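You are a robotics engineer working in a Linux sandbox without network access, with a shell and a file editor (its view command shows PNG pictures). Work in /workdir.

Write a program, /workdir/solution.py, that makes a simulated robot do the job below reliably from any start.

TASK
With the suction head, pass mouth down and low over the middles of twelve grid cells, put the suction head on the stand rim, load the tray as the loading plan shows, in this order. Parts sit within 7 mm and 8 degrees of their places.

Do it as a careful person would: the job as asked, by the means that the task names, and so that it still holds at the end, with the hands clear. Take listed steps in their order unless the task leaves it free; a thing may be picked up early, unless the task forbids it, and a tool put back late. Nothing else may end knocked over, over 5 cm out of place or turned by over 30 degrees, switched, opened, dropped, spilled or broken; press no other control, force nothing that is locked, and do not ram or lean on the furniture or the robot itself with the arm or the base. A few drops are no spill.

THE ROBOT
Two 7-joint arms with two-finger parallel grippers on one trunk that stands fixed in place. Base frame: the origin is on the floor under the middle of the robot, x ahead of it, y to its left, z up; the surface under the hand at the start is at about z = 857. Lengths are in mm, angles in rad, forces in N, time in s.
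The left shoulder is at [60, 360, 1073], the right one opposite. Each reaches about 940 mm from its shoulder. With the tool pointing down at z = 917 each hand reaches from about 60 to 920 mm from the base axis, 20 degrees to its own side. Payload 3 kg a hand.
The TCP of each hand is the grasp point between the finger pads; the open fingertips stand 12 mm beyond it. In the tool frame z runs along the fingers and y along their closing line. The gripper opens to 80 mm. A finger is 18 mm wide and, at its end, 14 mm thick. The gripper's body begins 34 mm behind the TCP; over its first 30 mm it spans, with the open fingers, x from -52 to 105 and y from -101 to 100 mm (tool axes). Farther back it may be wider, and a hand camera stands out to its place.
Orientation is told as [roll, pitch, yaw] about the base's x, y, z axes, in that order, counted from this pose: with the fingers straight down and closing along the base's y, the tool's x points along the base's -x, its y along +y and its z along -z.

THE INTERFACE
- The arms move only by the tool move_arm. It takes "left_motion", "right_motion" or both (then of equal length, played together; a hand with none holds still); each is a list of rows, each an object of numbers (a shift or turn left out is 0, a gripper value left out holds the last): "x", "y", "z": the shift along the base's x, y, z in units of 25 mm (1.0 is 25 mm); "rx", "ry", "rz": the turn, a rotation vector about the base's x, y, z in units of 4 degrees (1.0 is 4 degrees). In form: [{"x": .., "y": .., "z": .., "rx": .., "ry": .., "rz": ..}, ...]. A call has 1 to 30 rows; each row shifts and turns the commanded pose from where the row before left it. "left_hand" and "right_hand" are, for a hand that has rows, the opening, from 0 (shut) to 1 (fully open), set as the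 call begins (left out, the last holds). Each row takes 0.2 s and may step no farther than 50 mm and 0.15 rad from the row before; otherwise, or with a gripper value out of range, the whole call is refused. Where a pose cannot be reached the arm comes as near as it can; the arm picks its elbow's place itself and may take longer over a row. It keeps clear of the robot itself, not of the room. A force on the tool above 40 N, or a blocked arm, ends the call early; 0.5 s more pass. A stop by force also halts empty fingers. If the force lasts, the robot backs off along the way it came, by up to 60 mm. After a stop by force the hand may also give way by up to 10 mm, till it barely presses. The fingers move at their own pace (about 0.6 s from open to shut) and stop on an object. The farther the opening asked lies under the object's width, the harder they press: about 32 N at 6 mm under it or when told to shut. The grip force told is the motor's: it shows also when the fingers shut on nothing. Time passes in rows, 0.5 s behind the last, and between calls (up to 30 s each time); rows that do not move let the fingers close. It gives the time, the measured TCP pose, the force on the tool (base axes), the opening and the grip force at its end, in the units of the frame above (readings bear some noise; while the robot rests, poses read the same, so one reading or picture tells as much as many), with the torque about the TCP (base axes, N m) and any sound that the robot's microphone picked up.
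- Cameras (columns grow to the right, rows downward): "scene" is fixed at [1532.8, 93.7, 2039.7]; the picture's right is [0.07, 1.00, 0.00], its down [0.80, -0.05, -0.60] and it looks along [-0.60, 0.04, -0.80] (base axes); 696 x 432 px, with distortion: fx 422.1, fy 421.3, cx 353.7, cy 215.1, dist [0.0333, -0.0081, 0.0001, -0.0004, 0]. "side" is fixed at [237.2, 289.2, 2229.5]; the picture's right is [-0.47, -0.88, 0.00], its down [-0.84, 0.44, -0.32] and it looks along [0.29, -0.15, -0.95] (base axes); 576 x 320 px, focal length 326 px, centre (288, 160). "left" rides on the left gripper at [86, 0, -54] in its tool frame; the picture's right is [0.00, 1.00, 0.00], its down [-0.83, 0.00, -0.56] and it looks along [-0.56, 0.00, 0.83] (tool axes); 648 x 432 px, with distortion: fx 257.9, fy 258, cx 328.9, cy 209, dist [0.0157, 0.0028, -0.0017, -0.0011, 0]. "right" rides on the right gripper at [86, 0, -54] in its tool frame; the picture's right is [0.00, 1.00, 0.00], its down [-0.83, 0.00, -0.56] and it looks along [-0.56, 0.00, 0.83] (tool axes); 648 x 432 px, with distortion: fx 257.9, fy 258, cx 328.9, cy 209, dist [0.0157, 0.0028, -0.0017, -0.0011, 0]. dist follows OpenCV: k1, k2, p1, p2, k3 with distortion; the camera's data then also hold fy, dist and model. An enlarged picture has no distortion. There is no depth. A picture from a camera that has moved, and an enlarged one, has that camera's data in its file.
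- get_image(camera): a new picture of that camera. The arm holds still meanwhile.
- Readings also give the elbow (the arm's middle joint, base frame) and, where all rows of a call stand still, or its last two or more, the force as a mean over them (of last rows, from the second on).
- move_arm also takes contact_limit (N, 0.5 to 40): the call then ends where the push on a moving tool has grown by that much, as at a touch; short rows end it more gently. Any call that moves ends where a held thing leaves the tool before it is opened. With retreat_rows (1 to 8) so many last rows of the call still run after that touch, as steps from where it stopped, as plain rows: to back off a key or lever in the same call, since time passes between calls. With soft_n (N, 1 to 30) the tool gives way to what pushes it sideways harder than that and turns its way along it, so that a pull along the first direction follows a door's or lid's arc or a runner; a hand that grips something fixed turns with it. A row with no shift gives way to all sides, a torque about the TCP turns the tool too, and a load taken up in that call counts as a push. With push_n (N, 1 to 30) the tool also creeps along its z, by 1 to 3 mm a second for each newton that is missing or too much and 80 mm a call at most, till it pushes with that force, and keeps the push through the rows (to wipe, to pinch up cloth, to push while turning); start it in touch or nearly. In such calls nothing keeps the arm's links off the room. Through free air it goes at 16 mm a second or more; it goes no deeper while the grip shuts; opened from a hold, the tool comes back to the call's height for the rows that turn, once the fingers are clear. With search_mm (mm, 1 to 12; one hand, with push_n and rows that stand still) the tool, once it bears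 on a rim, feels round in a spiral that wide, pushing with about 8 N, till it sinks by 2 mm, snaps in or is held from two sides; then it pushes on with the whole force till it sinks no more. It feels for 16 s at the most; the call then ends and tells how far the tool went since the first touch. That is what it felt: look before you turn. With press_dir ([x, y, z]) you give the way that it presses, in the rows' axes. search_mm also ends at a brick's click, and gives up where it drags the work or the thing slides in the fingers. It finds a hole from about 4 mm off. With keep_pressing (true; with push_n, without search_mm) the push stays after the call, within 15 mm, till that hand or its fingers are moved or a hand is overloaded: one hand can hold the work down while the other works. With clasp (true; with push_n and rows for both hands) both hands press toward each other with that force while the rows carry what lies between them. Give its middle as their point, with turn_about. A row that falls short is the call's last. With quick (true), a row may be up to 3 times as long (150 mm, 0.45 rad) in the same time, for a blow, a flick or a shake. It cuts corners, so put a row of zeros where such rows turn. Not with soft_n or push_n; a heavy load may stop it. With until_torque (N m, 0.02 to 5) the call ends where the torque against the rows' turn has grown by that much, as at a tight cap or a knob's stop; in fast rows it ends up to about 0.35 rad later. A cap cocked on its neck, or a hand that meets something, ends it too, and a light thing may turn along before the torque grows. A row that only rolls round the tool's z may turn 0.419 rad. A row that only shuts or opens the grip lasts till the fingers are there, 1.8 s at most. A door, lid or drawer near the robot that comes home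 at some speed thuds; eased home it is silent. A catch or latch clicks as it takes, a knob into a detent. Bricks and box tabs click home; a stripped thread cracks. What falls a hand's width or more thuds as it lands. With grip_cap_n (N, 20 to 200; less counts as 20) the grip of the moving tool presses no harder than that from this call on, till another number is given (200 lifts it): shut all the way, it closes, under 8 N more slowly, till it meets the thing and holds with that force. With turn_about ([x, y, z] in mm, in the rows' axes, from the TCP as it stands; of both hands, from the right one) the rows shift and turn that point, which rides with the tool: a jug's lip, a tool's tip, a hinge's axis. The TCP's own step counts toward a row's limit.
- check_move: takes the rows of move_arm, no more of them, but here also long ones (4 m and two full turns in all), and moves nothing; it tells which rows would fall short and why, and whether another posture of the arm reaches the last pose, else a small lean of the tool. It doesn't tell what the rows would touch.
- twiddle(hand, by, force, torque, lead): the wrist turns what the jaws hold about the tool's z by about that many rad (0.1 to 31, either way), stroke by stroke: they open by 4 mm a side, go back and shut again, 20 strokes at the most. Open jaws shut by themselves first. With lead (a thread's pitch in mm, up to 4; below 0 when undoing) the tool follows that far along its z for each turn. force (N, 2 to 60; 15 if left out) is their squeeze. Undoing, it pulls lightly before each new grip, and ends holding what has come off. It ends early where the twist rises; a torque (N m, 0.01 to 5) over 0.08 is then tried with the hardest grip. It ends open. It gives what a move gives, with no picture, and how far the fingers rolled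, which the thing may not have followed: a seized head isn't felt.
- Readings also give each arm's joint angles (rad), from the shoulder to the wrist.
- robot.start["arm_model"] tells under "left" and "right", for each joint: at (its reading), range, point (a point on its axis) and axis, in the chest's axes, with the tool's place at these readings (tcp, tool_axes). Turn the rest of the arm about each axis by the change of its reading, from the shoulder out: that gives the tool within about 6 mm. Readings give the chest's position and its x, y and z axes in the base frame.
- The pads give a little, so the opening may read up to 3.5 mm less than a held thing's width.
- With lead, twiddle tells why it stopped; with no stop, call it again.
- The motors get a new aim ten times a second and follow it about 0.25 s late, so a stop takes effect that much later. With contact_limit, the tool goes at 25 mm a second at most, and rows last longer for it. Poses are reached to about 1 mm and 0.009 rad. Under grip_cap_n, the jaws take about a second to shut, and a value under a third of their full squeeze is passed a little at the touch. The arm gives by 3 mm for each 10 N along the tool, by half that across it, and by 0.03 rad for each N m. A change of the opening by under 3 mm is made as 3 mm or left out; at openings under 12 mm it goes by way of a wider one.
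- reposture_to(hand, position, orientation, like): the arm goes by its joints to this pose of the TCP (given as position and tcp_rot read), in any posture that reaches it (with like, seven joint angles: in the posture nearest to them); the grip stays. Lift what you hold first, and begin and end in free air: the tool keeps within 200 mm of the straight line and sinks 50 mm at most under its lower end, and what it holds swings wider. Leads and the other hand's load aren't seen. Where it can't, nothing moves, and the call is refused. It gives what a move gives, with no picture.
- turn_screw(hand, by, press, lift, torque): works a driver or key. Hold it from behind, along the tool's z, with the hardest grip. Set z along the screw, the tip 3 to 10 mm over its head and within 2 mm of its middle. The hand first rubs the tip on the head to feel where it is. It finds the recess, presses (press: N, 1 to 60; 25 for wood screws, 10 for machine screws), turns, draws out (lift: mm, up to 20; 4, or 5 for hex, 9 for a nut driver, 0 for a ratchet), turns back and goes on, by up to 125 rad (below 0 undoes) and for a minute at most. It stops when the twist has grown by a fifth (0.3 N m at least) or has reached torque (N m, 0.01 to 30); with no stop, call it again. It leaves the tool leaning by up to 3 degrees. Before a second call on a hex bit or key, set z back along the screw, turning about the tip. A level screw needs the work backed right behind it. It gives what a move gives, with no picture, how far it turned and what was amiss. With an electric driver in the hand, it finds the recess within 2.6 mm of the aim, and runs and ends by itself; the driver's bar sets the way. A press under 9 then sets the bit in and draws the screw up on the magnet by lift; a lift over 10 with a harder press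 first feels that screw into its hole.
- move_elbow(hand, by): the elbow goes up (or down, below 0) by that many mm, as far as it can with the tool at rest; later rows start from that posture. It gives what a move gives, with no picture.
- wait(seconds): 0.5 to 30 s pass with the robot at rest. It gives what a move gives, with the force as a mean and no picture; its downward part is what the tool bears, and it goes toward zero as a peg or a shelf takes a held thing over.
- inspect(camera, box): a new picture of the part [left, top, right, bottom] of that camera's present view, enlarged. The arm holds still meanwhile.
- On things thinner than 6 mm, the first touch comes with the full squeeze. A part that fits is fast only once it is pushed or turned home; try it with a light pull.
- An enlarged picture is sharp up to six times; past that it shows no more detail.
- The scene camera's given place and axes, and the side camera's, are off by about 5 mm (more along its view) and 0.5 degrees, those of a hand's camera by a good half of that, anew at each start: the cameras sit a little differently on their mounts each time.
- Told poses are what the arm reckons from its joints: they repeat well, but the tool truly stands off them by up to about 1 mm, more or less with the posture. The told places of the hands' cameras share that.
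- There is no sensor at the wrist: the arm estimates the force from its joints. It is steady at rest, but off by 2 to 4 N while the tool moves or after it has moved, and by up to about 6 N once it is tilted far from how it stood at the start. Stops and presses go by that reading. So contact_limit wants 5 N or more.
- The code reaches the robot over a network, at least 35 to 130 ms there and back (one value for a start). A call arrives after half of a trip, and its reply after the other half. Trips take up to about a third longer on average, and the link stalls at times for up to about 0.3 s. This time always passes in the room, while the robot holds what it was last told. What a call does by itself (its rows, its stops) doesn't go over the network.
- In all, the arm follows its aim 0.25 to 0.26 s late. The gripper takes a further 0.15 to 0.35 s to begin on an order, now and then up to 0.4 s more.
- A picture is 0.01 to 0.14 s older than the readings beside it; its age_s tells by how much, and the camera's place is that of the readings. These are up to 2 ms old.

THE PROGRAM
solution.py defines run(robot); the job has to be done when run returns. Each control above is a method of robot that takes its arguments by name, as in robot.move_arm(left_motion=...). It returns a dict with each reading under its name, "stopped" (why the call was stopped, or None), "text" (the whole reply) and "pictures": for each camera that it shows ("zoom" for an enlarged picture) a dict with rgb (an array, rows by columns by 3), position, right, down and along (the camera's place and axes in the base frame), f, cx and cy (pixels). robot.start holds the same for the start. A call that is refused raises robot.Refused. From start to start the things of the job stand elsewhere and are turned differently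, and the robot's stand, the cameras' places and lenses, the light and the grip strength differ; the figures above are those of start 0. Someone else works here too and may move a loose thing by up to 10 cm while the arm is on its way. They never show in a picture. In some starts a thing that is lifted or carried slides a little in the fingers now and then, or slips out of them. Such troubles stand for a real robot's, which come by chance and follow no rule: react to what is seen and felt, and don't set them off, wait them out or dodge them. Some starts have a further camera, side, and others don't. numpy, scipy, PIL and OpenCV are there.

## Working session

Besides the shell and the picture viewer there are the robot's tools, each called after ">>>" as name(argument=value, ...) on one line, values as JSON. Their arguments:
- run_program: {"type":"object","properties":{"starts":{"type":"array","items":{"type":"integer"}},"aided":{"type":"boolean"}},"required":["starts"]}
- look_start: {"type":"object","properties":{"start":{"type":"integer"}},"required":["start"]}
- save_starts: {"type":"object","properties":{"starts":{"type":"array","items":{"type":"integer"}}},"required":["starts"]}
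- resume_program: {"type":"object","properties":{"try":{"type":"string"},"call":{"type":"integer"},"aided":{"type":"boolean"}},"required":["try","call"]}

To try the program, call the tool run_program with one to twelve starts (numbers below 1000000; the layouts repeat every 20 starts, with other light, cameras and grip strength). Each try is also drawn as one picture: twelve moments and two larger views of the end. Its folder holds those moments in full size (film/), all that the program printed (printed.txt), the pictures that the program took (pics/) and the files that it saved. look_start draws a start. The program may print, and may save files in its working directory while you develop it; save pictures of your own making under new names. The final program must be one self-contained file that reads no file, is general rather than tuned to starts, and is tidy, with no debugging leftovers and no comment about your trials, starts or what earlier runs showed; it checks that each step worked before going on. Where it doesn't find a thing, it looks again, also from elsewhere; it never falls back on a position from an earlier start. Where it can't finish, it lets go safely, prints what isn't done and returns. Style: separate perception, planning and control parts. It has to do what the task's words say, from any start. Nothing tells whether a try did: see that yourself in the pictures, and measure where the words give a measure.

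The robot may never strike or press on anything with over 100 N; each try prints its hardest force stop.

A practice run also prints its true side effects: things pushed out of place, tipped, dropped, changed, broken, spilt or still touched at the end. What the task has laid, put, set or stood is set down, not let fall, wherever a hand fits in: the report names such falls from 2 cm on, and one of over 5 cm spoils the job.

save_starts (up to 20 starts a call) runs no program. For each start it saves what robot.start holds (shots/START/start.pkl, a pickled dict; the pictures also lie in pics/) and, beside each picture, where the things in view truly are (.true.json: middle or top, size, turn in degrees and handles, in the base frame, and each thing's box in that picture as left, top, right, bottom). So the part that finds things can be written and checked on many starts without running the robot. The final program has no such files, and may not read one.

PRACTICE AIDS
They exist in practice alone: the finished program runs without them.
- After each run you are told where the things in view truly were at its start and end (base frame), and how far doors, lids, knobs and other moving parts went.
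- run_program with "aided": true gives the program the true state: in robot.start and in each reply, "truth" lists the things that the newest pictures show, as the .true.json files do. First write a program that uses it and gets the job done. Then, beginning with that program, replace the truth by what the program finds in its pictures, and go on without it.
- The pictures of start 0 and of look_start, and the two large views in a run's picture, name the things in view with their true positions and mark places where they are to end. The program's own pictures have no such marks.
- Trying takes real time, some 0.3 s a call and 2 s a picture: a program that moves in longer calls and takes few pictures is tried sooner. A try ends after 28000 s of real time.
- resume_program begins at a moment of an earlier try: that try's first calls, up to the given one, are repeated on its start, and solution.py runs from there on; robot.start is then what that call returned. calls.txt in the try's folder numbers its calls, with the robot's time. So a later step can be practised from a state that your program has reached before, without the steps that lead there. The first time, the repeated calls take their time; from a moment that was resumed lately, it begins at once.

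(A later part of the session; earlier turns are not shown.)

>>> run_program(starts=[2,3,5,7,8,9,10,11], aided=true)

```text
start 2: the program ran to its end; ended at 114 s after 76 calls; force stops 0; side effects: none; picture: runs/011_start2/film.png
truly, at the start (base frame, mm): suction head middle [724.0, -238.0, 890.0], turned -65.0 degrees; steel cell grid middle [802.0, 2.0, 817.0], turned -90.0 degrees; stand rim top [850.0, -272.0, 860.0], turned -90.0 degrees; aluminium blank middle [793.0, 341.0, 900.0], turned 46.0 degrees; aluminium blank middle [698.0, 604.0, 900.0], turned -120.0 degrees; aluminium blank middle [808.0, 530.0, 900.0], turned -162.0 degrees; aluminium blank middle [508.0, 464.0, 902.0], turned 140.0 degrees; aluminium blank middle [487.0, 539.0, 903.0], turned 30.0 degrees; aluminium blank middle [611.0, 336.0, 900.0], turned -61.0 degrees; brass blank middle [830.0, 597.0, 900.0], turned 48.0 degrees; brass blank middle [851.0, 456.0, 900.0], turned -91.0 degrees; machined bush middle [413.0, -636.0, 899.0], turned -152.0 degrees; machined bush middle [414.0, -709.0, 899.0], turned -164.0 degrees; machined bush middle [494.0, -601.0, 899.0], turned -75.0 degrees; vent button middle [724.0, -238.0, 922.0], slid to -0.0 (shut 0.0, open 3.0); square cover plate middle [515.0, 385.0, 871.0], turned -88.0 degrees
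truly, at the end (base frame, mm): suction head middle [724.0, -238.0, 890.0], turned -65.0 degrees; steel cell grid middle [802.0, 1.0, 817.0], turned -90.0 degrees; stand rim top [850.0, -272.0, 860.0], turned -90.0 degrees; aluminium blank middle [772.0, -31.0, 825.0], turned 19.0 degrees; aluminium blank middle [698.0, 604.0, 900.0], turned -120.0 degrees; aluminium blank middle [864.0, 513.0, 900.0], turned -163.0 degrees; aluminium blank middle [771.0, 37.0, 825.0], turned 102.0 degrees; aluminium blank middle [703.0, 36.0, 825.0], turned -20.0 degrees; aluminium blank middle [637.0, 34.0, 825.0], turned -92.0 degrees; brass blank middle [830.0, 597.0, 900.0], turned 48.0 degrees; brass blank middle [705.0, 98.0, 825.0], turned -121.0 degrees; machined bush middle [413.0, -636.0, 899.0], turned -152.0 degrees; machined bush middle [414.0, -709.0, 899.0], turned -164.0 degrees; machined bush middle [494.0, -601.0, 899.0], turned -75.0 degrees; sliding carrier plate middle [780.0, 6.0, 826.0], slid to 0.0 (shut 0.0, open 240.0); steel parts tray middle [801.0, 1.0, 812.0], turned -90.0 degrees
truly, parts that move: vent button slides from 0 (shut) to 3 (open) mm: -0 at the start, -0 to -0 on the way, -0 at the end; sliding carrier plate slides from 0 (shut) to 240 (open) mm: 0 at the start, 0 to 0 on the way, 0 at the end; gauge carriage slides from 0 (shut) to 85 (open) mm: 0 at the start, 0 to 0 on the way, 0 at the end; gauge plunger slides from 0 (shut) to 25 (open) mm: -0 at the start, -0 to -0 on the way, -0 at the end
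LOOK t 11.2 [0. 0. 0.] 0 gap 52.1 0.1 [-1.9, -0.9, -0.9]
  above t 18.8 [-0.4 -0.2  1.2] 1 gap 34.3 37.2 [-0.4, -0.1, -1.8]
  z 856.2
LOOK t 28.1 [0. 0. 0.] 0 gap 52.3 0.0 [-1.0, -0.2, -1.2]
  above t 37.5 [134.8  -0.6 -61. ] 0 gap 0.0 28.5 [-0.6, -0.6, -0.2]
  z 855.2
LOOK t 46.2 [0. 0. 0.] 7 gap 51.8 0.1 [0.0, -0.9, 0.1]
  above t 56.1 [ 0.4  1.9 -1. ] 4 gap 34.8 36.4 [-0.1, -1.3, -0.9]
  z 855.8
LOOK t 64.7 [0. 0. 0.] 0 gap 51.6 0.0 [0.0, -0.7, -0.1]
  above t 74.5 [-0.8  0.9 -0.1] 0 gap 34.3 37.1 [-0.2, -1.2, -2.4]
  z 856.3
LOOK t 82.0 [0. 0. 0.] 0 gap 52.3 0.0 [-0.8, -1.6, -0.6]
  above t 91.5 [-0.3  0.2 -4.9] 0 gap 34.3 37.2 [-0.9, -1.3, -2.1]
  z 858.6
LOOK t 100.9 [0. 0. 0.] 0 gap 52.3 0.0 [-0.9, -0.3, -0.1]
  above t 110.0 [ 0.2 -0.3 -1.9] 1 gap 34.3 37.3 [-0.3, -0.4, -4.9]
  z 856.1

start 3: the program ran to its end; ended at 110 s after 76 calls; force stops 0; side effects: none; picture: runs/011_start3/film.png
truly, at the start (base frame, mm): suction head middle [789.0, -189.0, 890.0], turned -104.0 degrees; steel cell grid middle [802.0, 51.0, 817.0], turned -90.0 degrees; stand rim top [850.0, -222.0, 860.0], turned -90.0 degrees; aluminium blank middle [594.0, 594.0, 900.0], turned 108.0 degrees; aluminium blank middle [827.0, 450.0, 900.0], turned -123.0 degrees; aluminium blank middle [534.0, 454.0, 903.0], turned 136.0 degrees; aluminium blank middle [898.0, 484.0, 900.0], turned 151.0 degrees; aluminium blank middle [825.0, 562.0, 900.0], turned -77.0 degrees; aluminium blank middle [754.0, 387.0, 900.0], turned -174.0 degrees; brass blank middle [711.0, 653.0, 900.0], turned 22.0 degrees; brass blank middle [805.0, 636.0, 900.0], turned -142.0 degrees; machined bush middle [438.0, -558.0, 899.0], turned 40.0 degrees; machined bush middle [515.0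, -626.0, 902.0], turned -88.0 degrees; machined bush middle [529.0, -553.0, 899.0], turned 38.0 degrees; vent button middle [789.0, -189.0, 922.0], slid to -0.0 (shut 0.0, open 3.0); square cover plate middle [522.0, -335.0, 871.0], turned -89.0 degrees
truly, at the end (base frame, mm): suction head middle [789.0, -189.0, 890.0], turned -104.0 degrees; steel cell grid middle [804.0, 53.0, 817.0], turned -90.0 degrees; stand rim top [850.0, -222.0, 860.0], turned -90.0 degrees; aluminium blank middle [771.0, 19.0, 825.0], turned 59.0 degrees; aluminium blank middle [703.0, 18.0, 825.0], turned -158.0 degrees; aluminium blank middle [638.0, 17.0, 828.0], turned 91.0 degrees; aluminium blank middle [771.0, 83.0, 825.0], turned 121.0 degrees; aluminium blank middle [705.0, 83.0, 825.0], turned -115.0 degrees; aluminium blank middle [638.0, 83.0, 825.0], turned 158.0 degrees; brass blank middle [711.0, 653.0, 900.0], turned 22.0 degrees; brass blank middle [805.0, 636.0, 900.0], turned -142.0 degrees; machined bush middle [438.0, -558.0, 899.0], turned 40.0 degrees; machined bush middle [515.0, -626.0, 902.0], turned -88.0 degrees; machined bush middle [529.0, -553.0, 899.0], turned 38.0 degrees; black nest plate middle [703.0, -14.0, 800.0], turned -90.0 degrees; sliding carrier plate middle [780.0, 56.0, 826.0], slid to 0.0 (shut 0.0, open 240.0)
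truly, parts that move: vent button slides from 0 (shut) to 3 (open) mm: -0 at the start, -0 to -0 on the way, -0 at the end; sliding carrier plate slides from 0 (shut) to 240 (open) mm: 0 at the start, 0 to 0 on the way, 0 at the end; gauge carriage slides from 0 (shut) to 85 (open) mm: 0 at the start, 0 to 0 on the way, 0 at the end
LOOK t 12.1 [0. 0. 0.] 0 gap 51.9 0.1 [1.5, -3.7, -1.2]
  above t 21.3 [ 0.1  0.5 -0.3] 1 gap 34.3 34.8 [-0.5, -3.3, -1.4]
  z 855.8
LOOK t 29.5 [0. 0. 0.] 0 gap 52.4 0.1 [-0.6, -2.8, 1.5]
  above t 38.4 [ 0.5 -0.3  1. ] 1 gap 34.4 35.2 [0.5, -2.9, -0.6]
  z 855.4
LOOK t 47.0 [0. 0. 0.] 11 gap 52.5 0.0 [-0.3, -3.1, -0.1]
  above t 55.4 [-0.9  1.4 -0.5] 10 gap 34.4 35.0 [0.0, -2.2, -0.4]
  z 860.3
LOOK t 65.1 [0. 0. 0.] 0 gap 52.4 0.0 [1.1, -2.5, -0.3]
  above t 73.3 [0.6 0.1 0.5] 0 gap 34.4 35.0 [0.5, -3.8, 0.3]
  z 856.4
LOOK t 82.0 [0. 0. 0.] 0 gap 52.5 0.0 [0.2, -2.1, -0.3]
  above t 90.5 [ 0.7 -0.4 -0.6] 0 gap 34.4 35.1 [-0.1, -3.9, -1.2]
  z 855.7
LOOK t 98.3 [0. 0. 0.] 0 gap 52.5 0.0 [-0.2, -3.5, -1.4]
  above t 106.2 [ 0.4 -0.7  0.9] 0 gap 34.4 34.7 [-0.5, -2.1, -0.1]
  z 855.5

start 5: the program ran to its end; ended at 110 s after 76 calls; force stops 0; side effects: none; picture: runs/011_start5/film.png
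truly, at the start (base frame, mm): suction head middle [625.0, -263.0, 890.0], turned 23.0 degrees; steel cell grid middle [802.0, 2.0, 817.0], turned -90.0 degrees; stand rim top [850.0, -272.0, 860.0], turned -90.0 degrees; aluminium blank middle [534.0, 469.0, 903.0], turned 39.0 degrees; aluminium blank middle [492.0, 364.0, 903.0], turned -109.0 degrees; aluminium blank middle [818.0, 471.0, 900.0], turned -151.0 degrees; aluminium blank middle [736.0, 345.0, 900.0], turned 81.0 degrees; aluminium blank middle [585.0, 611.0, 900.0], turned 92.0 degrees; aluminium blank middle [832.0, 570.0, 900.0], turned -163.0 degrees; brass blank middle [836.0, 408.0, 900.0], turned 164.0 degrees; brass blank middle [749.0, 546.0, 900.0], turned 93.0 degrees; machined bush middle [372.0, -668.0, 899.0], turned 35.0 degrees; machined bush middle [451.0, -663.0, 899.0], turned 122.0 degrees; machined bush middle [603.0, -663.0, 902.0], turned -82.0 degrees; vent button middle [625.0, -263.0, 922.0], slid to -0.0 (shut 0.0, open 3.0); square cover plate middle [489.0, 382.0, 871.0], turned -84.0 degrees
truly, at the end (base frame, mm): suction head middle [625.0, -263.0, 890.0], turned 23.0 degrees; steel cell grid middle [803.0, 1.0, 817.0], turned -90.0 degrees; stand rim top [850.0, -272.0, 860.0], turned -90.0 degrees; aluminium blank middle [772.0, -31.0, 825.0], turned -3.0 degrees; aluminium blank middle [703.0, -31.0, 825.0], turned -141.0 degrees; aluminium blank middle [636.0, -30.0, 825.0], turned 167.0 degrees; aluminium blank middle [771.0, 34.0, 825.0], turned 58.0 degrees; aluminium blank middle [585.0, 611.0, 900.0], turned 92.0 degrees; aluminium blank middle [832.0, 570.0, 900.0], turned -163.0 degrees; brass blank middle [771.0, 99.0, 825.0], turned 140.0 degrees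; brass blank middle [705.0, 100.0, 825.0], turned 56.0 degrees; machined bush middle [372.0, -668.0, 899.0], turned 35.0 degrees; machined bush middle [451.0, -663.0, 899.0], turned 122.0 degrees; machined bush middle [603.0, -663.0, 902.0], turned -82.0 degrees; sliding carrier plate middle [780.0, 6.0, 826.0], slid to -0.0 (shut 0.0, open 240.0); steel parts tray middle [801.0, 1.0, 812.0], turned -90.0 degrees
truly, parts that move: vent button slides from 0 (shut) to 3 (open) mm: -0 at the start, -0 to -0 on the way, -0 at the end; sliding carrier plate slides from 0 (shut) to 240 (open) mm: 0 at the start, 0 to 0 on the way, -0 at the end; gauge carriage slides from 0 (shut) to 85 (open) mm: 0 at the start, 0 to 0 on the way, 0 at the end; gauge plunger slides from 0 (shut) to 25 (open) mm: -0 at the start, -0 to -0 on the way, -0 at the end
LOOK t 11.6 [0. 0. 0.] 0 gap 51.9 0.0 [-1.1, -0.3, 0.5]
  above t 21.6 [ 0.5 -0.2 -0.1] 0 gap 34.3 37.1 [-1.1, -0.3, -1.5]
  z 855.9
LOOK t 30.6 [0. 0. 0.] 0 gap 52.4 0.0 [-1.2, -0.3, -0.6]
  above t 40.5 [-0.7  0.4 -0.5] 0 gap 34.3 37.0 [-0.3, -0.2, -0.3]
  z 855.9
LOOK t 49.0 [0. 0. 0.] 0 gap 52.4 0.0 [-0.7, -0.8, 1.3]
  above t 58.0 [0.2 0.  0.2] 0 gap 34.3 36.6 [-0.7, -0.7, -1.0]
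  z 856.7
LOOK t 65.9 [0. 0. 0.] 0 gap 52.4 0.0 [-1.6, -1.5, 1.1]
  above t 73.5 [ 0.3  0.  -0.1] 1 gap 34.3 36.8 [-1.0, -1.4, -0.4]
  z 856.0
LOOK t 81.2 [0. 0. 0.] 0 gap 52.4 0.1 [0.2, -0.1, 0.7]
  above t 88.8 [-0.3  0.1 -0.1] 1 gap 34.8 37.1 [-0.1, -1.2, -5.8]
  z 855.8
LOOK t 97.1 [0. 0. 0.] 0 gap 51.7 0.0 [-1.1, -0.4, 0.6]
  above t 105.5 [ 0.4  0.8 -0.1] 0 gap 34.5 36.6 [-1.9, -0.3, -4.5]
  z 856.6

start 7: the program ran to its end; ended at 106 s after 76 calls; force stops 0; side effects: none; picture: runs/011_start7/film.png
truly, at the start (base frame, mm): suction head middle [675.0, -248.0, 890.0], turned -43.0 degrees; steel cell grid middle [802.0, 1.0, 817.0], turned -90.0 degrees; stand rim top [850.0, -272.0, 860.0], turned -90.0 degrees; aluminium blank middle [656.0, 360.0, 900.0], turned -129.0 degrees; aluminium blank middle [868.0, 454.0, 900.0], turned -59.0 degrees; aluminium blank middle [479.0, 341.0, 902.0], turned 143.0 degrees; aluminium blank middle [810.0, 406.0, 900.0], turned 91.0 degrees; aluminium blank middle [814.0, 540.0, 900.0], turned 13.0 degrees; aluminium blank middle [810.0, 464.0, 900.0], turned 179.0 degrees; brass blank middle [753.0, 601.0, 900.0], turned -25.0 degrees; brass blank middle [617.0, 595.0, 900.0], turned 126.0 degrees; machined bush middle [438.0, -634.0, 899.0], turned -103.0 degrees; machined bush middle [354.0, -695.0, 899.0], turned -62.0 degrees; machined bush middle [727.0, -649.0, 899.0], turned -131.0 degrees; vent button middle [675.0, -248.0, 922.0], slid to -0.0 (shut 0.0, open 3.0); square cover plate middle [522.0, -385.0, 871.0], turned -89.0 degrees
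truly, at the end (base frame, mm): suction head middle [675.0, -248.0, 890.0], turned -43.0 degrees; steel cell grid middle [802.0, 1.0, 817.0], turned -90.0 degrees; stand rim top [850.0, -272.0, 860.0], turned -90.0 degrees; aluminium blank middle [772.0, -31.0, 825.0], turned -158.0 degrees; aluminium blank middle [704.0, -31.0, 825.0], turned -96.0 degrees; aluminium blank middle [638.0, -30.0, 826.0], turned 111.0 degrees; aluminium blank middle [771.0, 33.0, 825.0], turned 63.0 degrees; aluminium blank middle [703.0, 35.0, 825.0], turned -27.0 degrees; aluminium blank middle [636.0, 33.0, 825.0], turned 141.0 degrees; brass blank middle [753.0, 601.0, 900.0], turned -25.0 degrees; brass blank middle [617.0, 595.0, 900.0], turned 126.0 degrees; machined bush middle [438.0, -634.0, 899.0], turned -103.0 degrees; machined bush middle [354.0, -695.0, 899.0], turned -62.0 degrees; machined bush middle [727.0, -649.0, 899.0], turned -131.0 degrees; black nest plate middle [705.0, -63.0, 800.0], turned -91.0 degrees; sliding carrier plate middle [780.0, 6.0, 826.0], slid to 0.0 (shut 0.0, open 240.0)
truly, parts that move: vent button slides from 0 (shut) to 3 (open) mm: -0 at the start, -0 to -0 on the way, -0 at the end; sliding carrier plate slides from 0 (shut) to 240 (open) mm: 0 at the start, 0 to 0 on the way, 0 at the end; gauge carriage slides from 0 (shut) to 85 (open) mm: 0 at the start, 0 to 0 on the way, 0 at the end
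LOOK t 10.2 [0. 0. 0.] 0 gap 52.0 0.1 [-1.7, -0.8, 0.6]
  above t 17.9 [ 0.9 -0.3 -0.8] 0 gap 34.6 23.0 [0.1, 0.3, 0.9]
  z 855.3
LOOK t 26.0 [0. 0. 0.] 0 gap 51.6 0.1 [-1.2, -0.7, 0.7]
  above t 34.3 [0.1 0.1 0. ] 0 gap 34.5 23.1 [-0.1, -1.5, -1.5]
  z 855.7
LOOK t 42.2 [0. 0. 0.] 8 gap 52.4 0.0 [-0.2, -1.6, 0.8]
  above t 50.0 [1.6 1.1 0.2] 6 gap 35.1 23.7 [1.9, -0.2, 0.6]
  z 856.3
LOOK t 59.0 [0. 0. 0.] 0 gap 52.1 0.1 [-0.2, -0.1, 0.1]
  above t 67.5 [-0.7  0.4  1. ] 0 gap 34.6 22.9 [-0.2, 0.1, 0.8]
  z 856.4
LOOK t 76.5 [0. 0. 0.] 0 gap 51.6 0.1 [-1.0, 1.0, 0.4]
  above t 85.4 [ 0.1 -0.4 -0.6] 0 gap 34.6 23.3 [0.5, -0.7, 0.1]
  z 856.9
LOOK t 93.6 [0. 1. 0.] 0 gap 51.6 0.0 [-1.1, 0.4, 0.2]
  above t 102.0 [-0.8  0.1  0.2] 0 gap 34.5 22.8 [0.0, -1.2, 0.0]
  z 856.1

start 8: the program ran to its end; ended at 89 s after 64 calls; force stops 0; side effects: none; picture: runs/011_start8/film.png
truly, at the start (base frame, mm): suction head middle [805.0, -251.0, 890.0], turned -44.0 degrees; steel cell grid middle [802.0, 2.0, 817.0], turned -90.0 degrees; stand rim top [850.0, -272.0, 860.0], turned -90.0 degrees; aluminium blank middle [784.0, 588.0, 900.0], turned -156.0 degrees; aluminium blank middle [584.0, 576.0, 900.0], turned 176.0 degrees; aluminium blank middle [780.0, 480.0, 900.0], turned 22.0 degrees; aluminium blank middle [846.0, 474.0, 900.0], turned -158.0 degrees; aluminium blank middle [810.0, 406.0, 900.0], turned 129.0 degrees; aluminium blank middle [843.0, 583.0, 900.0], turned -101.0 degrees; brass blank middle [693.0, 343.0, 900.0], turned -100.0 degrees; brass blank middle [706.0, 558.0, 900.0], turned -28.0 degrees; machined bush middle [432.0, -678.0, 899.0], turned -93.0 degrees; machined bush middle [375.0, -645.0, 899.0], turned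 79.0 degrees; machined bush middle [625.0, -657.0, 902.0], turned -102.0 degrees; vent button middle [805.0, -251.0, 922.0], slid to -0.0 (shut 0.0, open 3.0); square cover plate middle [522.0, -385.0, 871.0], turned -89.0 degrees
truly, at the end (base frame, mm): suction head middle [805.0, -251.0, 890.0], turned -44.0 degrees; steel cell grid middle [802.0, 2.0, 817.0], turned -90.0 degrees; stand rim top [850.0, -272.0, 860.0], turned -90.0 degrees; aluminium blank middle [784.0, 588.0, 900.0], turned -156.0 degrees; aluminium blank middle [584.0, 576.0, 900.0], turned 176.0 degrees; aluminium blank middle [636.0, -30.0, 825.0], turned -22.0 degrees; aluminium blank middle [772.0, 34.0, 825.0], turned 166.0 degrees; aluminium blank middle [705.0, 35.0, 825.0], turned 99.0 degrees; aluminium blank middle [843.0, 583.0, 900.0], turned -101.0 degrees; brass blank middle [771.0, 99.0, 825.0], turned -119.0 degrees; brass blank middle [704.0, 98.0, 825.0], turned -67.0 degrees; machined bush middle [432.0, -678.0, 899.0], turned -93.0 degrees; machined bush middle [375.0, -645.0, 899.0], turned 79.0 degrees; machined bush middle [625.0, -657.0, 902.0], turned -102.0 degrees; sliding carrier plate middle [780.0, 6.0, 826.0], slid to 0.0 (shut 0.0, open 240.0); steel parts tray middle [801.0, 1.0, 812.0], turned -90.0 degrees
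truly, parts that move: vent button slides from 0 (shut) to 3 (open) mm: -0 at the start, -0 to -0 on the way, -0 at the end; gauge carriage slides from 0 (shut) to 85 (open) mm: 0 at the start, 0 to 0 on the way, 0 at the end; sliding carrier plate slides from 0 (shut) to 240 (open) mm: 0 at the start, 0 to 0 on the way, 0 at the end; gauge plunger slides from 0 (shut) to 25 (open) mm: -0 at the start, -0 to -0 on the way, -0 at the end
LOOK t 10.6 [0. 0. 0.] 0 gap 52.0 0.1 [-0.2, -0.6, -1.0]
  above t 18.8 [-1.  -0.5  0.8] 0 gap 34.4 30.8 [0.5, 1.0, -2.3]
  z 856.4
LOOK t 27.4 [0. 0. 0.] 0 gap 52.4 0.0 [-1.2, -0.6, -0.2]
  above t 35.4 [ 0.4 -1.  -1. ] 1 gap 34.4 31.2 [0.1, 0.2, -1.5]
  z 855.8
LOOK t 43.1 [0. 0. 0.] 0 gap 52.4 0.0 [0.8, 0.3, -1.0]
  above t 51.4 [ 0.5 -0.7  1.2] 1 gap 34.6 31.2 [0.8, 0.1, -2.0]
  z 857.1
LOOK t 58.8 [0. 0. 0.] 0 gap 51.7 0.0 [1.2, -1.0, -0.2]
  above t 65.6 [ 0.1 -0.2 -4.4] 0 gap 34.4 30.7 [0.9, 0.2, -4.5]
  z 858.0
LOOK t 74.0 [0. 0. 0.] 0 gap 52.4 0.0 [0.3, 0.6, -0.2]
  above t 83.9 [ 0.1 -0.1 -4.8] 1 gap 34.4 31.0 [0.8, 1.6, -4.6]
  z 858.7

start 9: the program ran to its end; ended at 113 s after 76 calls; force stops 0; side effects: none; picture: runs/011_start9/film.png
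truly, at the start (base frame, mm): suction head middle [735.0, -169.0, 890.0], turned -132.0 degrees; steel cell grid middle [802.0, 101.0, 817.0], turned -90.0 degrees; stand rim top [850.0, -172.0, 860.0], turned -90.0 degrees; aluminium blank middle [839.0, 504.0, 900.0], turned -4.0 degrees; aluminium blank middle [718.0, 443.0, 900.0], turned -88.0 degrees; aluminium blank middle [537.0, 437.0, 902.0], turned 17.0 degrees; aluminium blank middle [880.0, 607.0, 900.0], turned 98.0 degrees; aluminium blank middle [817.0, 618.0, 900.0], turned 167.0 degrees; aluminium blank middle [563.0, 683.0, 900.0], turned -121.0 degrees; brass blank middle [671.0, 651.0, 900.0], turned 139.0 degrees; brass blank middle [800.0, 723.0, 900.0], turned -39.0 degrees; machined bush middle [551.0, -640.0, 902.0], turned -97.0 degrees; machined bush middle [429.0, -602.0, 899.0], turned 179.0 degrees; machined bush middle [466.0, -509.0, 899.0], turned 16.0 degrees; vent button middle [735.0, -169.0, 922.0], slid to -0.0 (shut 0.0, open 3.0); square cover plate middle [515.0, 485.0, 871.0], turned -88.0 degrees
truly, at the end (base frame, mm): suction head middle [735.0, -169.0, 890.0], turned -132.0 degrees; steel cell grid middle [803.0, 102.0, 817.0], turned -90.0 degrees; stand rim top [850.0, -172.0, 860.0], turned -90.0 degrees; aluminium blank middle [770.0, 68.0, 825.0], turned -36.0 degrees; aluminium blank middle [704.0, 68.0, 825.0], turned -120.0 degrees; aluminium blank middle [638.0, 71.0, 825.0], turned -18.0 degrees; aluminium blank middle [770.0, 133.0, 825.0], turned 63.0 degrees; aluminium blank middle [874.0, 660.0, 900.0], turned 173.0 degrees; aluminium blank middle [563.0, 683.0, 900.0], turned -121.0 degrees; brass blank middle [772.0, 198.0, 825.0], turned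 101.0 degrees; brass blank middle [800.0, 723.0, 900.0], turned -39.0 degrees; machined bush middle [551.0, -640.0, 902.0], turned -97.0 degrees; machined bush middle [429.0, -602.0, 899.0], turned 179.0 degrees; machined bush middle [466.0, -509.0, 899.0], turned 16.0 degrees; sliding carrier plate middle [780.0, 106.0, 826.0], slid to 0.0 (shut 0.0, open 240.0); steel parts tray middle [801.0, 101.0, 812.0], turned -90.0 degrees
truly, parts that move: vent button slides from 0 (shut) to 3 (open) mm: -0 at the start, -0 to -0 on the way, -0 at the end; sliding carrier plate slides from 0 (shut) to 240 (open) mm: 0 at the start, 0 to 0 on the way, 0 at the end; gauge carriage slides from 0 (shut) to 85 (open) mm: 0 at the start, 0 to 0 on the way, 0 at the end; gauge plunger slides from 0 (shut) to 25 (open) mm: -0 at the start, -0 to -0 on the way, -0 at the end; gauge power key slides from 0 (shut) to 2 (open) mm: -0 at the start, -0 to -0 on the way, -0 at the end
LOOK t 12.5 [0. 0. 0.] 0 gap 52.0 0.0 [-1.5, 0.5, 2.2]
  above t 21.4 [ 0.  -0.3  0. ] 1 gap 34.5 29.8 [-1.5, 1.7, 0.0]
  z 855.1
LOOK t 29.7 [0. 0. 0.] 0 gap 51.5 0.0 [-1.4, -1.0, 0.5]
  above t 37.6 [ 1.   0.6 -0.4] 0 gap 34.5 29.5 [-0.8, 0.5, -0.2]
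  z 855.9
LOOK t 45.9 [0. 0. 0.] 6 gap 52.4 0.1 [-1.4, -0.2, 1.2]
  above t 55.9 [ 1.4  2.2 -1.8] 2 gap 34.5 28.5 [-1.0, 0.1, 0.1]
  z 856.2
LOOK t 65.0 [0. 0. 0.] 0 gap 52.4 0.0 [-3.9, -0.2, 2.1]
  above t 74.0 [-0.9  0.9  0.8] 0 gap 34.3 30.5 [-0.4, 1.4, 0.7]
  z 856.3
LOOK t 82.5 [0. 0. 0.] 0 gap 52.2 0.1 [-1.8, -1.0, 0.7]
  above t 91.2 [ -0.5 -65.1 -61.4] 0 gap 0.0 21.3 [-1.9, 0.3, 2.4]
  z 855.9
LOOK t 100.3 [0. 0. 0.] 0 gap 52.2 0.0 [-1.7, -1.1, 0.6]
  above t 108.7 [ 0.3  0.  -1. ] 0 gap 34.5 30.0 [-3.4, 0.8, -2.0]
  z 855.2

start 10: the program ran to its end; ended at 140 s after 100 calls; force stops 0; side effects: none; picture: runs/011_start10/film.png
truly, at the start (base frame, mm): suction head middle [792.0, -110.0, 890.0], turned -70.0 degrees; steel cell grid middle [802.0, 152.0, 817.0], turned -90.0 degrees; stand rim top [850.0, -122.0, 860.0], turned -90.0 degrees; aluminium blank middle [631.0, 707.0, 900.0], turned -118.0 degrees; aluminium blank middle [537.0, 526.0, 902.0], turned 148.0 degrees; aluminium blank middle [525.0, 620.0, 902.0], turned -87.0 degrees; aluminium blank middle [829.0, 531.0, 900.0], turned 19.0 degrees; aluminium blank middle [737.0, 562.0, 903.0], turned -90.0 degrees; aluminium blank middle [828.0, 611.0, 900.0], turned -146.0 degrees; brass blank middle [845.0, 675.0, 900.0], turned 5.0 degrees; brass blank middle [657.0, 490.0, 900.0], turned 128.0 degrees; machined bush middle [470.0, -543.0, 899.0], turned 144.0 degrees; machined bush middle [379.0, -541.0, 899.0], turned -16.0 degrees; machined bush middle [614.0, -526.0, 902.0], turned -84.0 degrees; square cover plate middle [496.0, 526.0, 871.0], turned -86.0 degrees; square cover plate middle [522.0, -235.0, 871.0], turned -89.0 degrees
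truly, at the end (base frame, mm): suction head middle [792.0, -110.0, 890.0], turned -70.0 degrees; steel cell grid middle [803.0, 152.0, 817.0], turned -90.0 degrees; stand rim top [850.0, -122.0, 860.0], turned -90.0 degrees; aluminium blank middle [625.0, 719.0, 900.0], turned -120.0 degrees; aluminium blank middle [702.0, 122.0, 825.0], turned 109.0 degrees; aluminium blank middle [555.0, 297.0, 862.0], turned 50.0 degrees; aluminium blank middle [772.0, 184.0, 825.0], turned -7.0 degrees; aluminium blank middle [704.0, 183.0, 825.0], turned -122.0 degrees; aluminium blank middle [637.0, 183.0, 825.0], turned 174.0 degrees; brass blank middle [771.0, 249.0, 825.0], turned -25.0 degrees; brass blank middle [704.0, 249.0, 825.0], turned 105.0 degrees; machined bush middle [470.0, -543.0, 899.0], turned 144.0 degrees; machined bush middle [379.0, -541.0, 899.0], turned -16.0 degrees; machined bush middle [614.0, -526.0, 902.0], turned -84.0 degrees; sliding carrier plate middle [780.0, 156.0, 826.0], slid to 0.0 (shut 0.0, open 240.0); steel parts tray middle [801.0, 151.0, 812.0], turned -90.0 degrees
truly, parts that move: sliding carrier plate slides from 0 (shut) to 240 (open) mm: 0 at the start, 0 to 0 on the way, 0 at the end; gauge carriage slides from 0 (shut) to 85 (open) mm: 0 at the start, 0 to 0 on the way, 0 at the end; gauge plunger slides from 0 (shut) to 25 (open) mm: -0 at the start, -0 to -0 on the way, -0 at the end
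LOOK t 12.7 [0. 0. 0.] 0 gap 52.2 0.3 [-1.3, 0.7, -2.1]
left [629.8, 707.0, 1005.0] [-0.004, 0.506, -2.594] F [-0.1, -0.2, -0.2] gap 24.4 0.0 q [-0.283, 0.269, -0.26, 2.096, 0.178, 0.284, -3.267] stopped in row 2 (left hand): the held thing left the tool; the commanded pose is now the measured one []
  above t 22.5 [-114.3  370.9   14.1] 0 gap 0.0 19.8 [-1.2, -0.3, -2.2]
  z 855.4
LOOK t 31.1 [0. 0. 0.] 9 gap 51.8 0.1 [0.1, 1.5, -0.7]
  above t 40.0 [-0.6  1.2  0.4] 9 gap 34.8 27.6 [0.7, 0.6, -2.3]
  z 855.8
LOOK t 48.5 [0. 0. 0.] 8 gap 51.4 0.0 [-1.5, -0.2, -0.4]
left [594.7, 308.4, 1006.7] [-0.002, 0.499, 3.089] F [0.0, -0.8, -0.5] gap 0.0 20.6 q [0.375, -0.086, -0.302, 2.545, -0.19, 0.182, -2.944] stopped in row 9 (left hand): the held thing left the tool; the commanded pose is now the measured one []
  above t 56.6 [ 65.5   2.2 -61.2] 0 gap 0.0 21.1 [0.5, 1.0, 0.5]
  z 855.4
LOOK t 64.9 [0. 0. 0.] 0 gap 52.2 0.0 [-0.6, -0.3, -1.3]
  above t 72.3 [0.6 0.1 0.3] 1 gap 34.4 28.1 [0.9, -0.5, -2.5]
  z 856.2
LOOK t 80.0 [0. 0. 0.] 0 gap 52.5 0.0 [-0.4, -0.3, -0.5]
  above t 87.6 [ 0.  -0.4  0.6] 1 gap 34.8 28.3 [-0.1, 0.6, -3.5]
  z 857.2
LOOK t 96.0 [0. 0. 0.] 0 gap 51.4 0.1 [-0.9, -1.1, -0.2]
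  above t 104.0 [ 0.   0.2 -2.4] 0 gap 34.4 28.7 [-0.9, 0.1, -2.3]
  z 856.5
LOOK t 113.2 [0. 0. 0.] 0 gap 52.2 0.1 [0.5, 0.2, -0.4]
  above t 122.0 [ 0.2 -0.5  1. ] 0 gap 34.8 27.9 [-0.1, -0.3, -4.8]
  z 855.7
LOOK t 129.0 [0. 0. 0.] 0 gap 51.8 0.1 [-0.6, 1.3, -1.7]
  above t 135.8 [-0.5  0.4 -0.4] 0 gap 34.8 28.2 [-1.7, -0.9, -5.2]
  z 855.0

start 11: the program ran to its end; ended at 89 s after 64 calls; force stops 0; side effects: none; picture: runs/011_start11/film.png
truly, at the start (base frame, mm): suction head middle [604.0, -246.0, 890.0], turned -132.0 degrees; steel cell grid middle [802.0, 1.0, 817.0], turned -90.0 degrees; stand rim top [850.0, -272.0, 860.0], turned -90.0 degrees; aluminium blank middle [597.0, 340.0, 900.0], turned 67.0 degrees; aluminium blank middle [556.0, 568.0, 900.0], turned 138.0 degrees; aluminium blank middle [754.0, 335.0, 900.0], turned -29.0 degrees; aluminium blank middle [817.0, 561.0, 900.0], turned 126.0 degrees; aluminium blank middle [466.0, 475.0, 903.0], turned -11.0 degrees; aluminium blank middle [846.0, 433.0, 900.0], turned -23.0 degrees; brass blank middle [685.0, 581.0, 900.0], turned 77.0 degrees; brass blank middle [757.0, 562.0, 900.0], turned -96.0 degrees; machined bush middle [595.0, -655.0, 902.0], turned -155.0 degrees; machined bush middle [713.0, -652.0, 899.0], turned -48.0 degrees; machined bush middle [413.0, -633.0, 899.0], turned -144.0 degrees; vent button middle [604.0, -246.0, 922.0], slid to -0.0 (shut 0.0, open 3.0); square cover plate middle [522.0, -385.0, 871.0], turned -89.0 degrees
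truly, at the end (base frame, mm): suction head middle [604.0, -246.0, 890.0], turned -132.0 degrees; steel cell grid middle [802.0, 1.0, 817.0], turned -90.0 degrees; stand rim top [850.0, -272.0, 860.0], turned -90.0 degrees; aluminium blank middle [771.0, -31.0, 825.0], turned 41.0 degrees; aluminium blank middle [556.0, 568.0, 900.0], turned 138.0 degrees; aluminium blank middle [638.0, -32.0, 825.0], turned -61.0 degrees; aluminium blank middle [772.0, 33.0, 825.0], turned 90.0 degrees; aluminium blank middle [704.0, 34.0, 825.0], turned -54.0 degrees; aluminium blank middle [636.0, 33.0, 825.0], turned -57.0 degrees; brass blank middle [685.0, 581.0, 900.0], turned 77.0 degrees; brass blank middle [757.0, 562.0, 900.0], turned -96.0 degrees; machined bush middle [595.0, -655.0, 902.0], turned -155.0 degrees; machined bush middle [713.0, -652.0, 899.0], turned -48.0 degrees; machined bush middle [413.0, -633.0, 899.0], turned -144.0 degrees; black nest plate middle [704.0, -64.0, 800.0], turned -90.0 degrees; sliding carrier plate middle [780.0, 6.0, 826.0], slid to 0.0 (shut 0.0, open 240.0)
truly, parts that move: vent button slides from 0 (shut) to 3 (open) mm: -0 at the start, -0 to -0 on the way, -0 at the end; sliding carrier plate slides from 0 (shut) to 240 (open) mm: 0 at the start, 0 to 0 on the way, 0 at the end; gauge carriage slides from 0 (shut) to 85 (open) mm: 0 at the start, 0 to 0 on the way, 0 at the end; gauge plunger slides from 0 (shut) to 25 (open) mm: -0 at the start, -0 to -0 on the way, -0 at the end
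LOOK t 9.7 [0. 0. 0.] 0 gap 51.9 0.1 [-0.9, -0.5, -0.1]
  above t 17.5 [-0.4  0.3  0.2] 0 gap 34.5 24.8 [-0.5, -1.0, -2.2]
  z 855.6
LOOK t 25.6 [0. 0. 0.] 0 gap 51.6 0.1 [1.8, -1.1, -0.4]
  above t 33.2 [ 1.2 -0.8 -3.1] 0 gap 34.2 24.9 [-0.7, 0.0, -1.1]
  z 857.6
LOOK t 41.9 [0. 0. 0.] 0 gap 52.2 0.0 [-1.3, -1.4, -1.0]
  above t 51.9 [-0.6  0.3  0.8] 0 gap 34.5 25.8 [0.8, -0.4, -2.2]
  z 856.5
LOOK t 60.8 [0. 0. 0.] 0 gap 52.5 0.1 [0.1, -2.2, -1.8]
  above t 69.5 [-0.9  0.7  0.1] 0 gap 34.5 24.9 [0.9, -1.9, -2.9]
  z 856.1
LOOK t 77.5 [0. 0. 0.] 0 gap 52.5 0.1 [-1.3, -1.0, -0.8]
  above t 85.4 [0.3 0.2 0.2] 0 gap 34.5 24.9 [0.7, -0.5, -3.5]
  z 856.3
```

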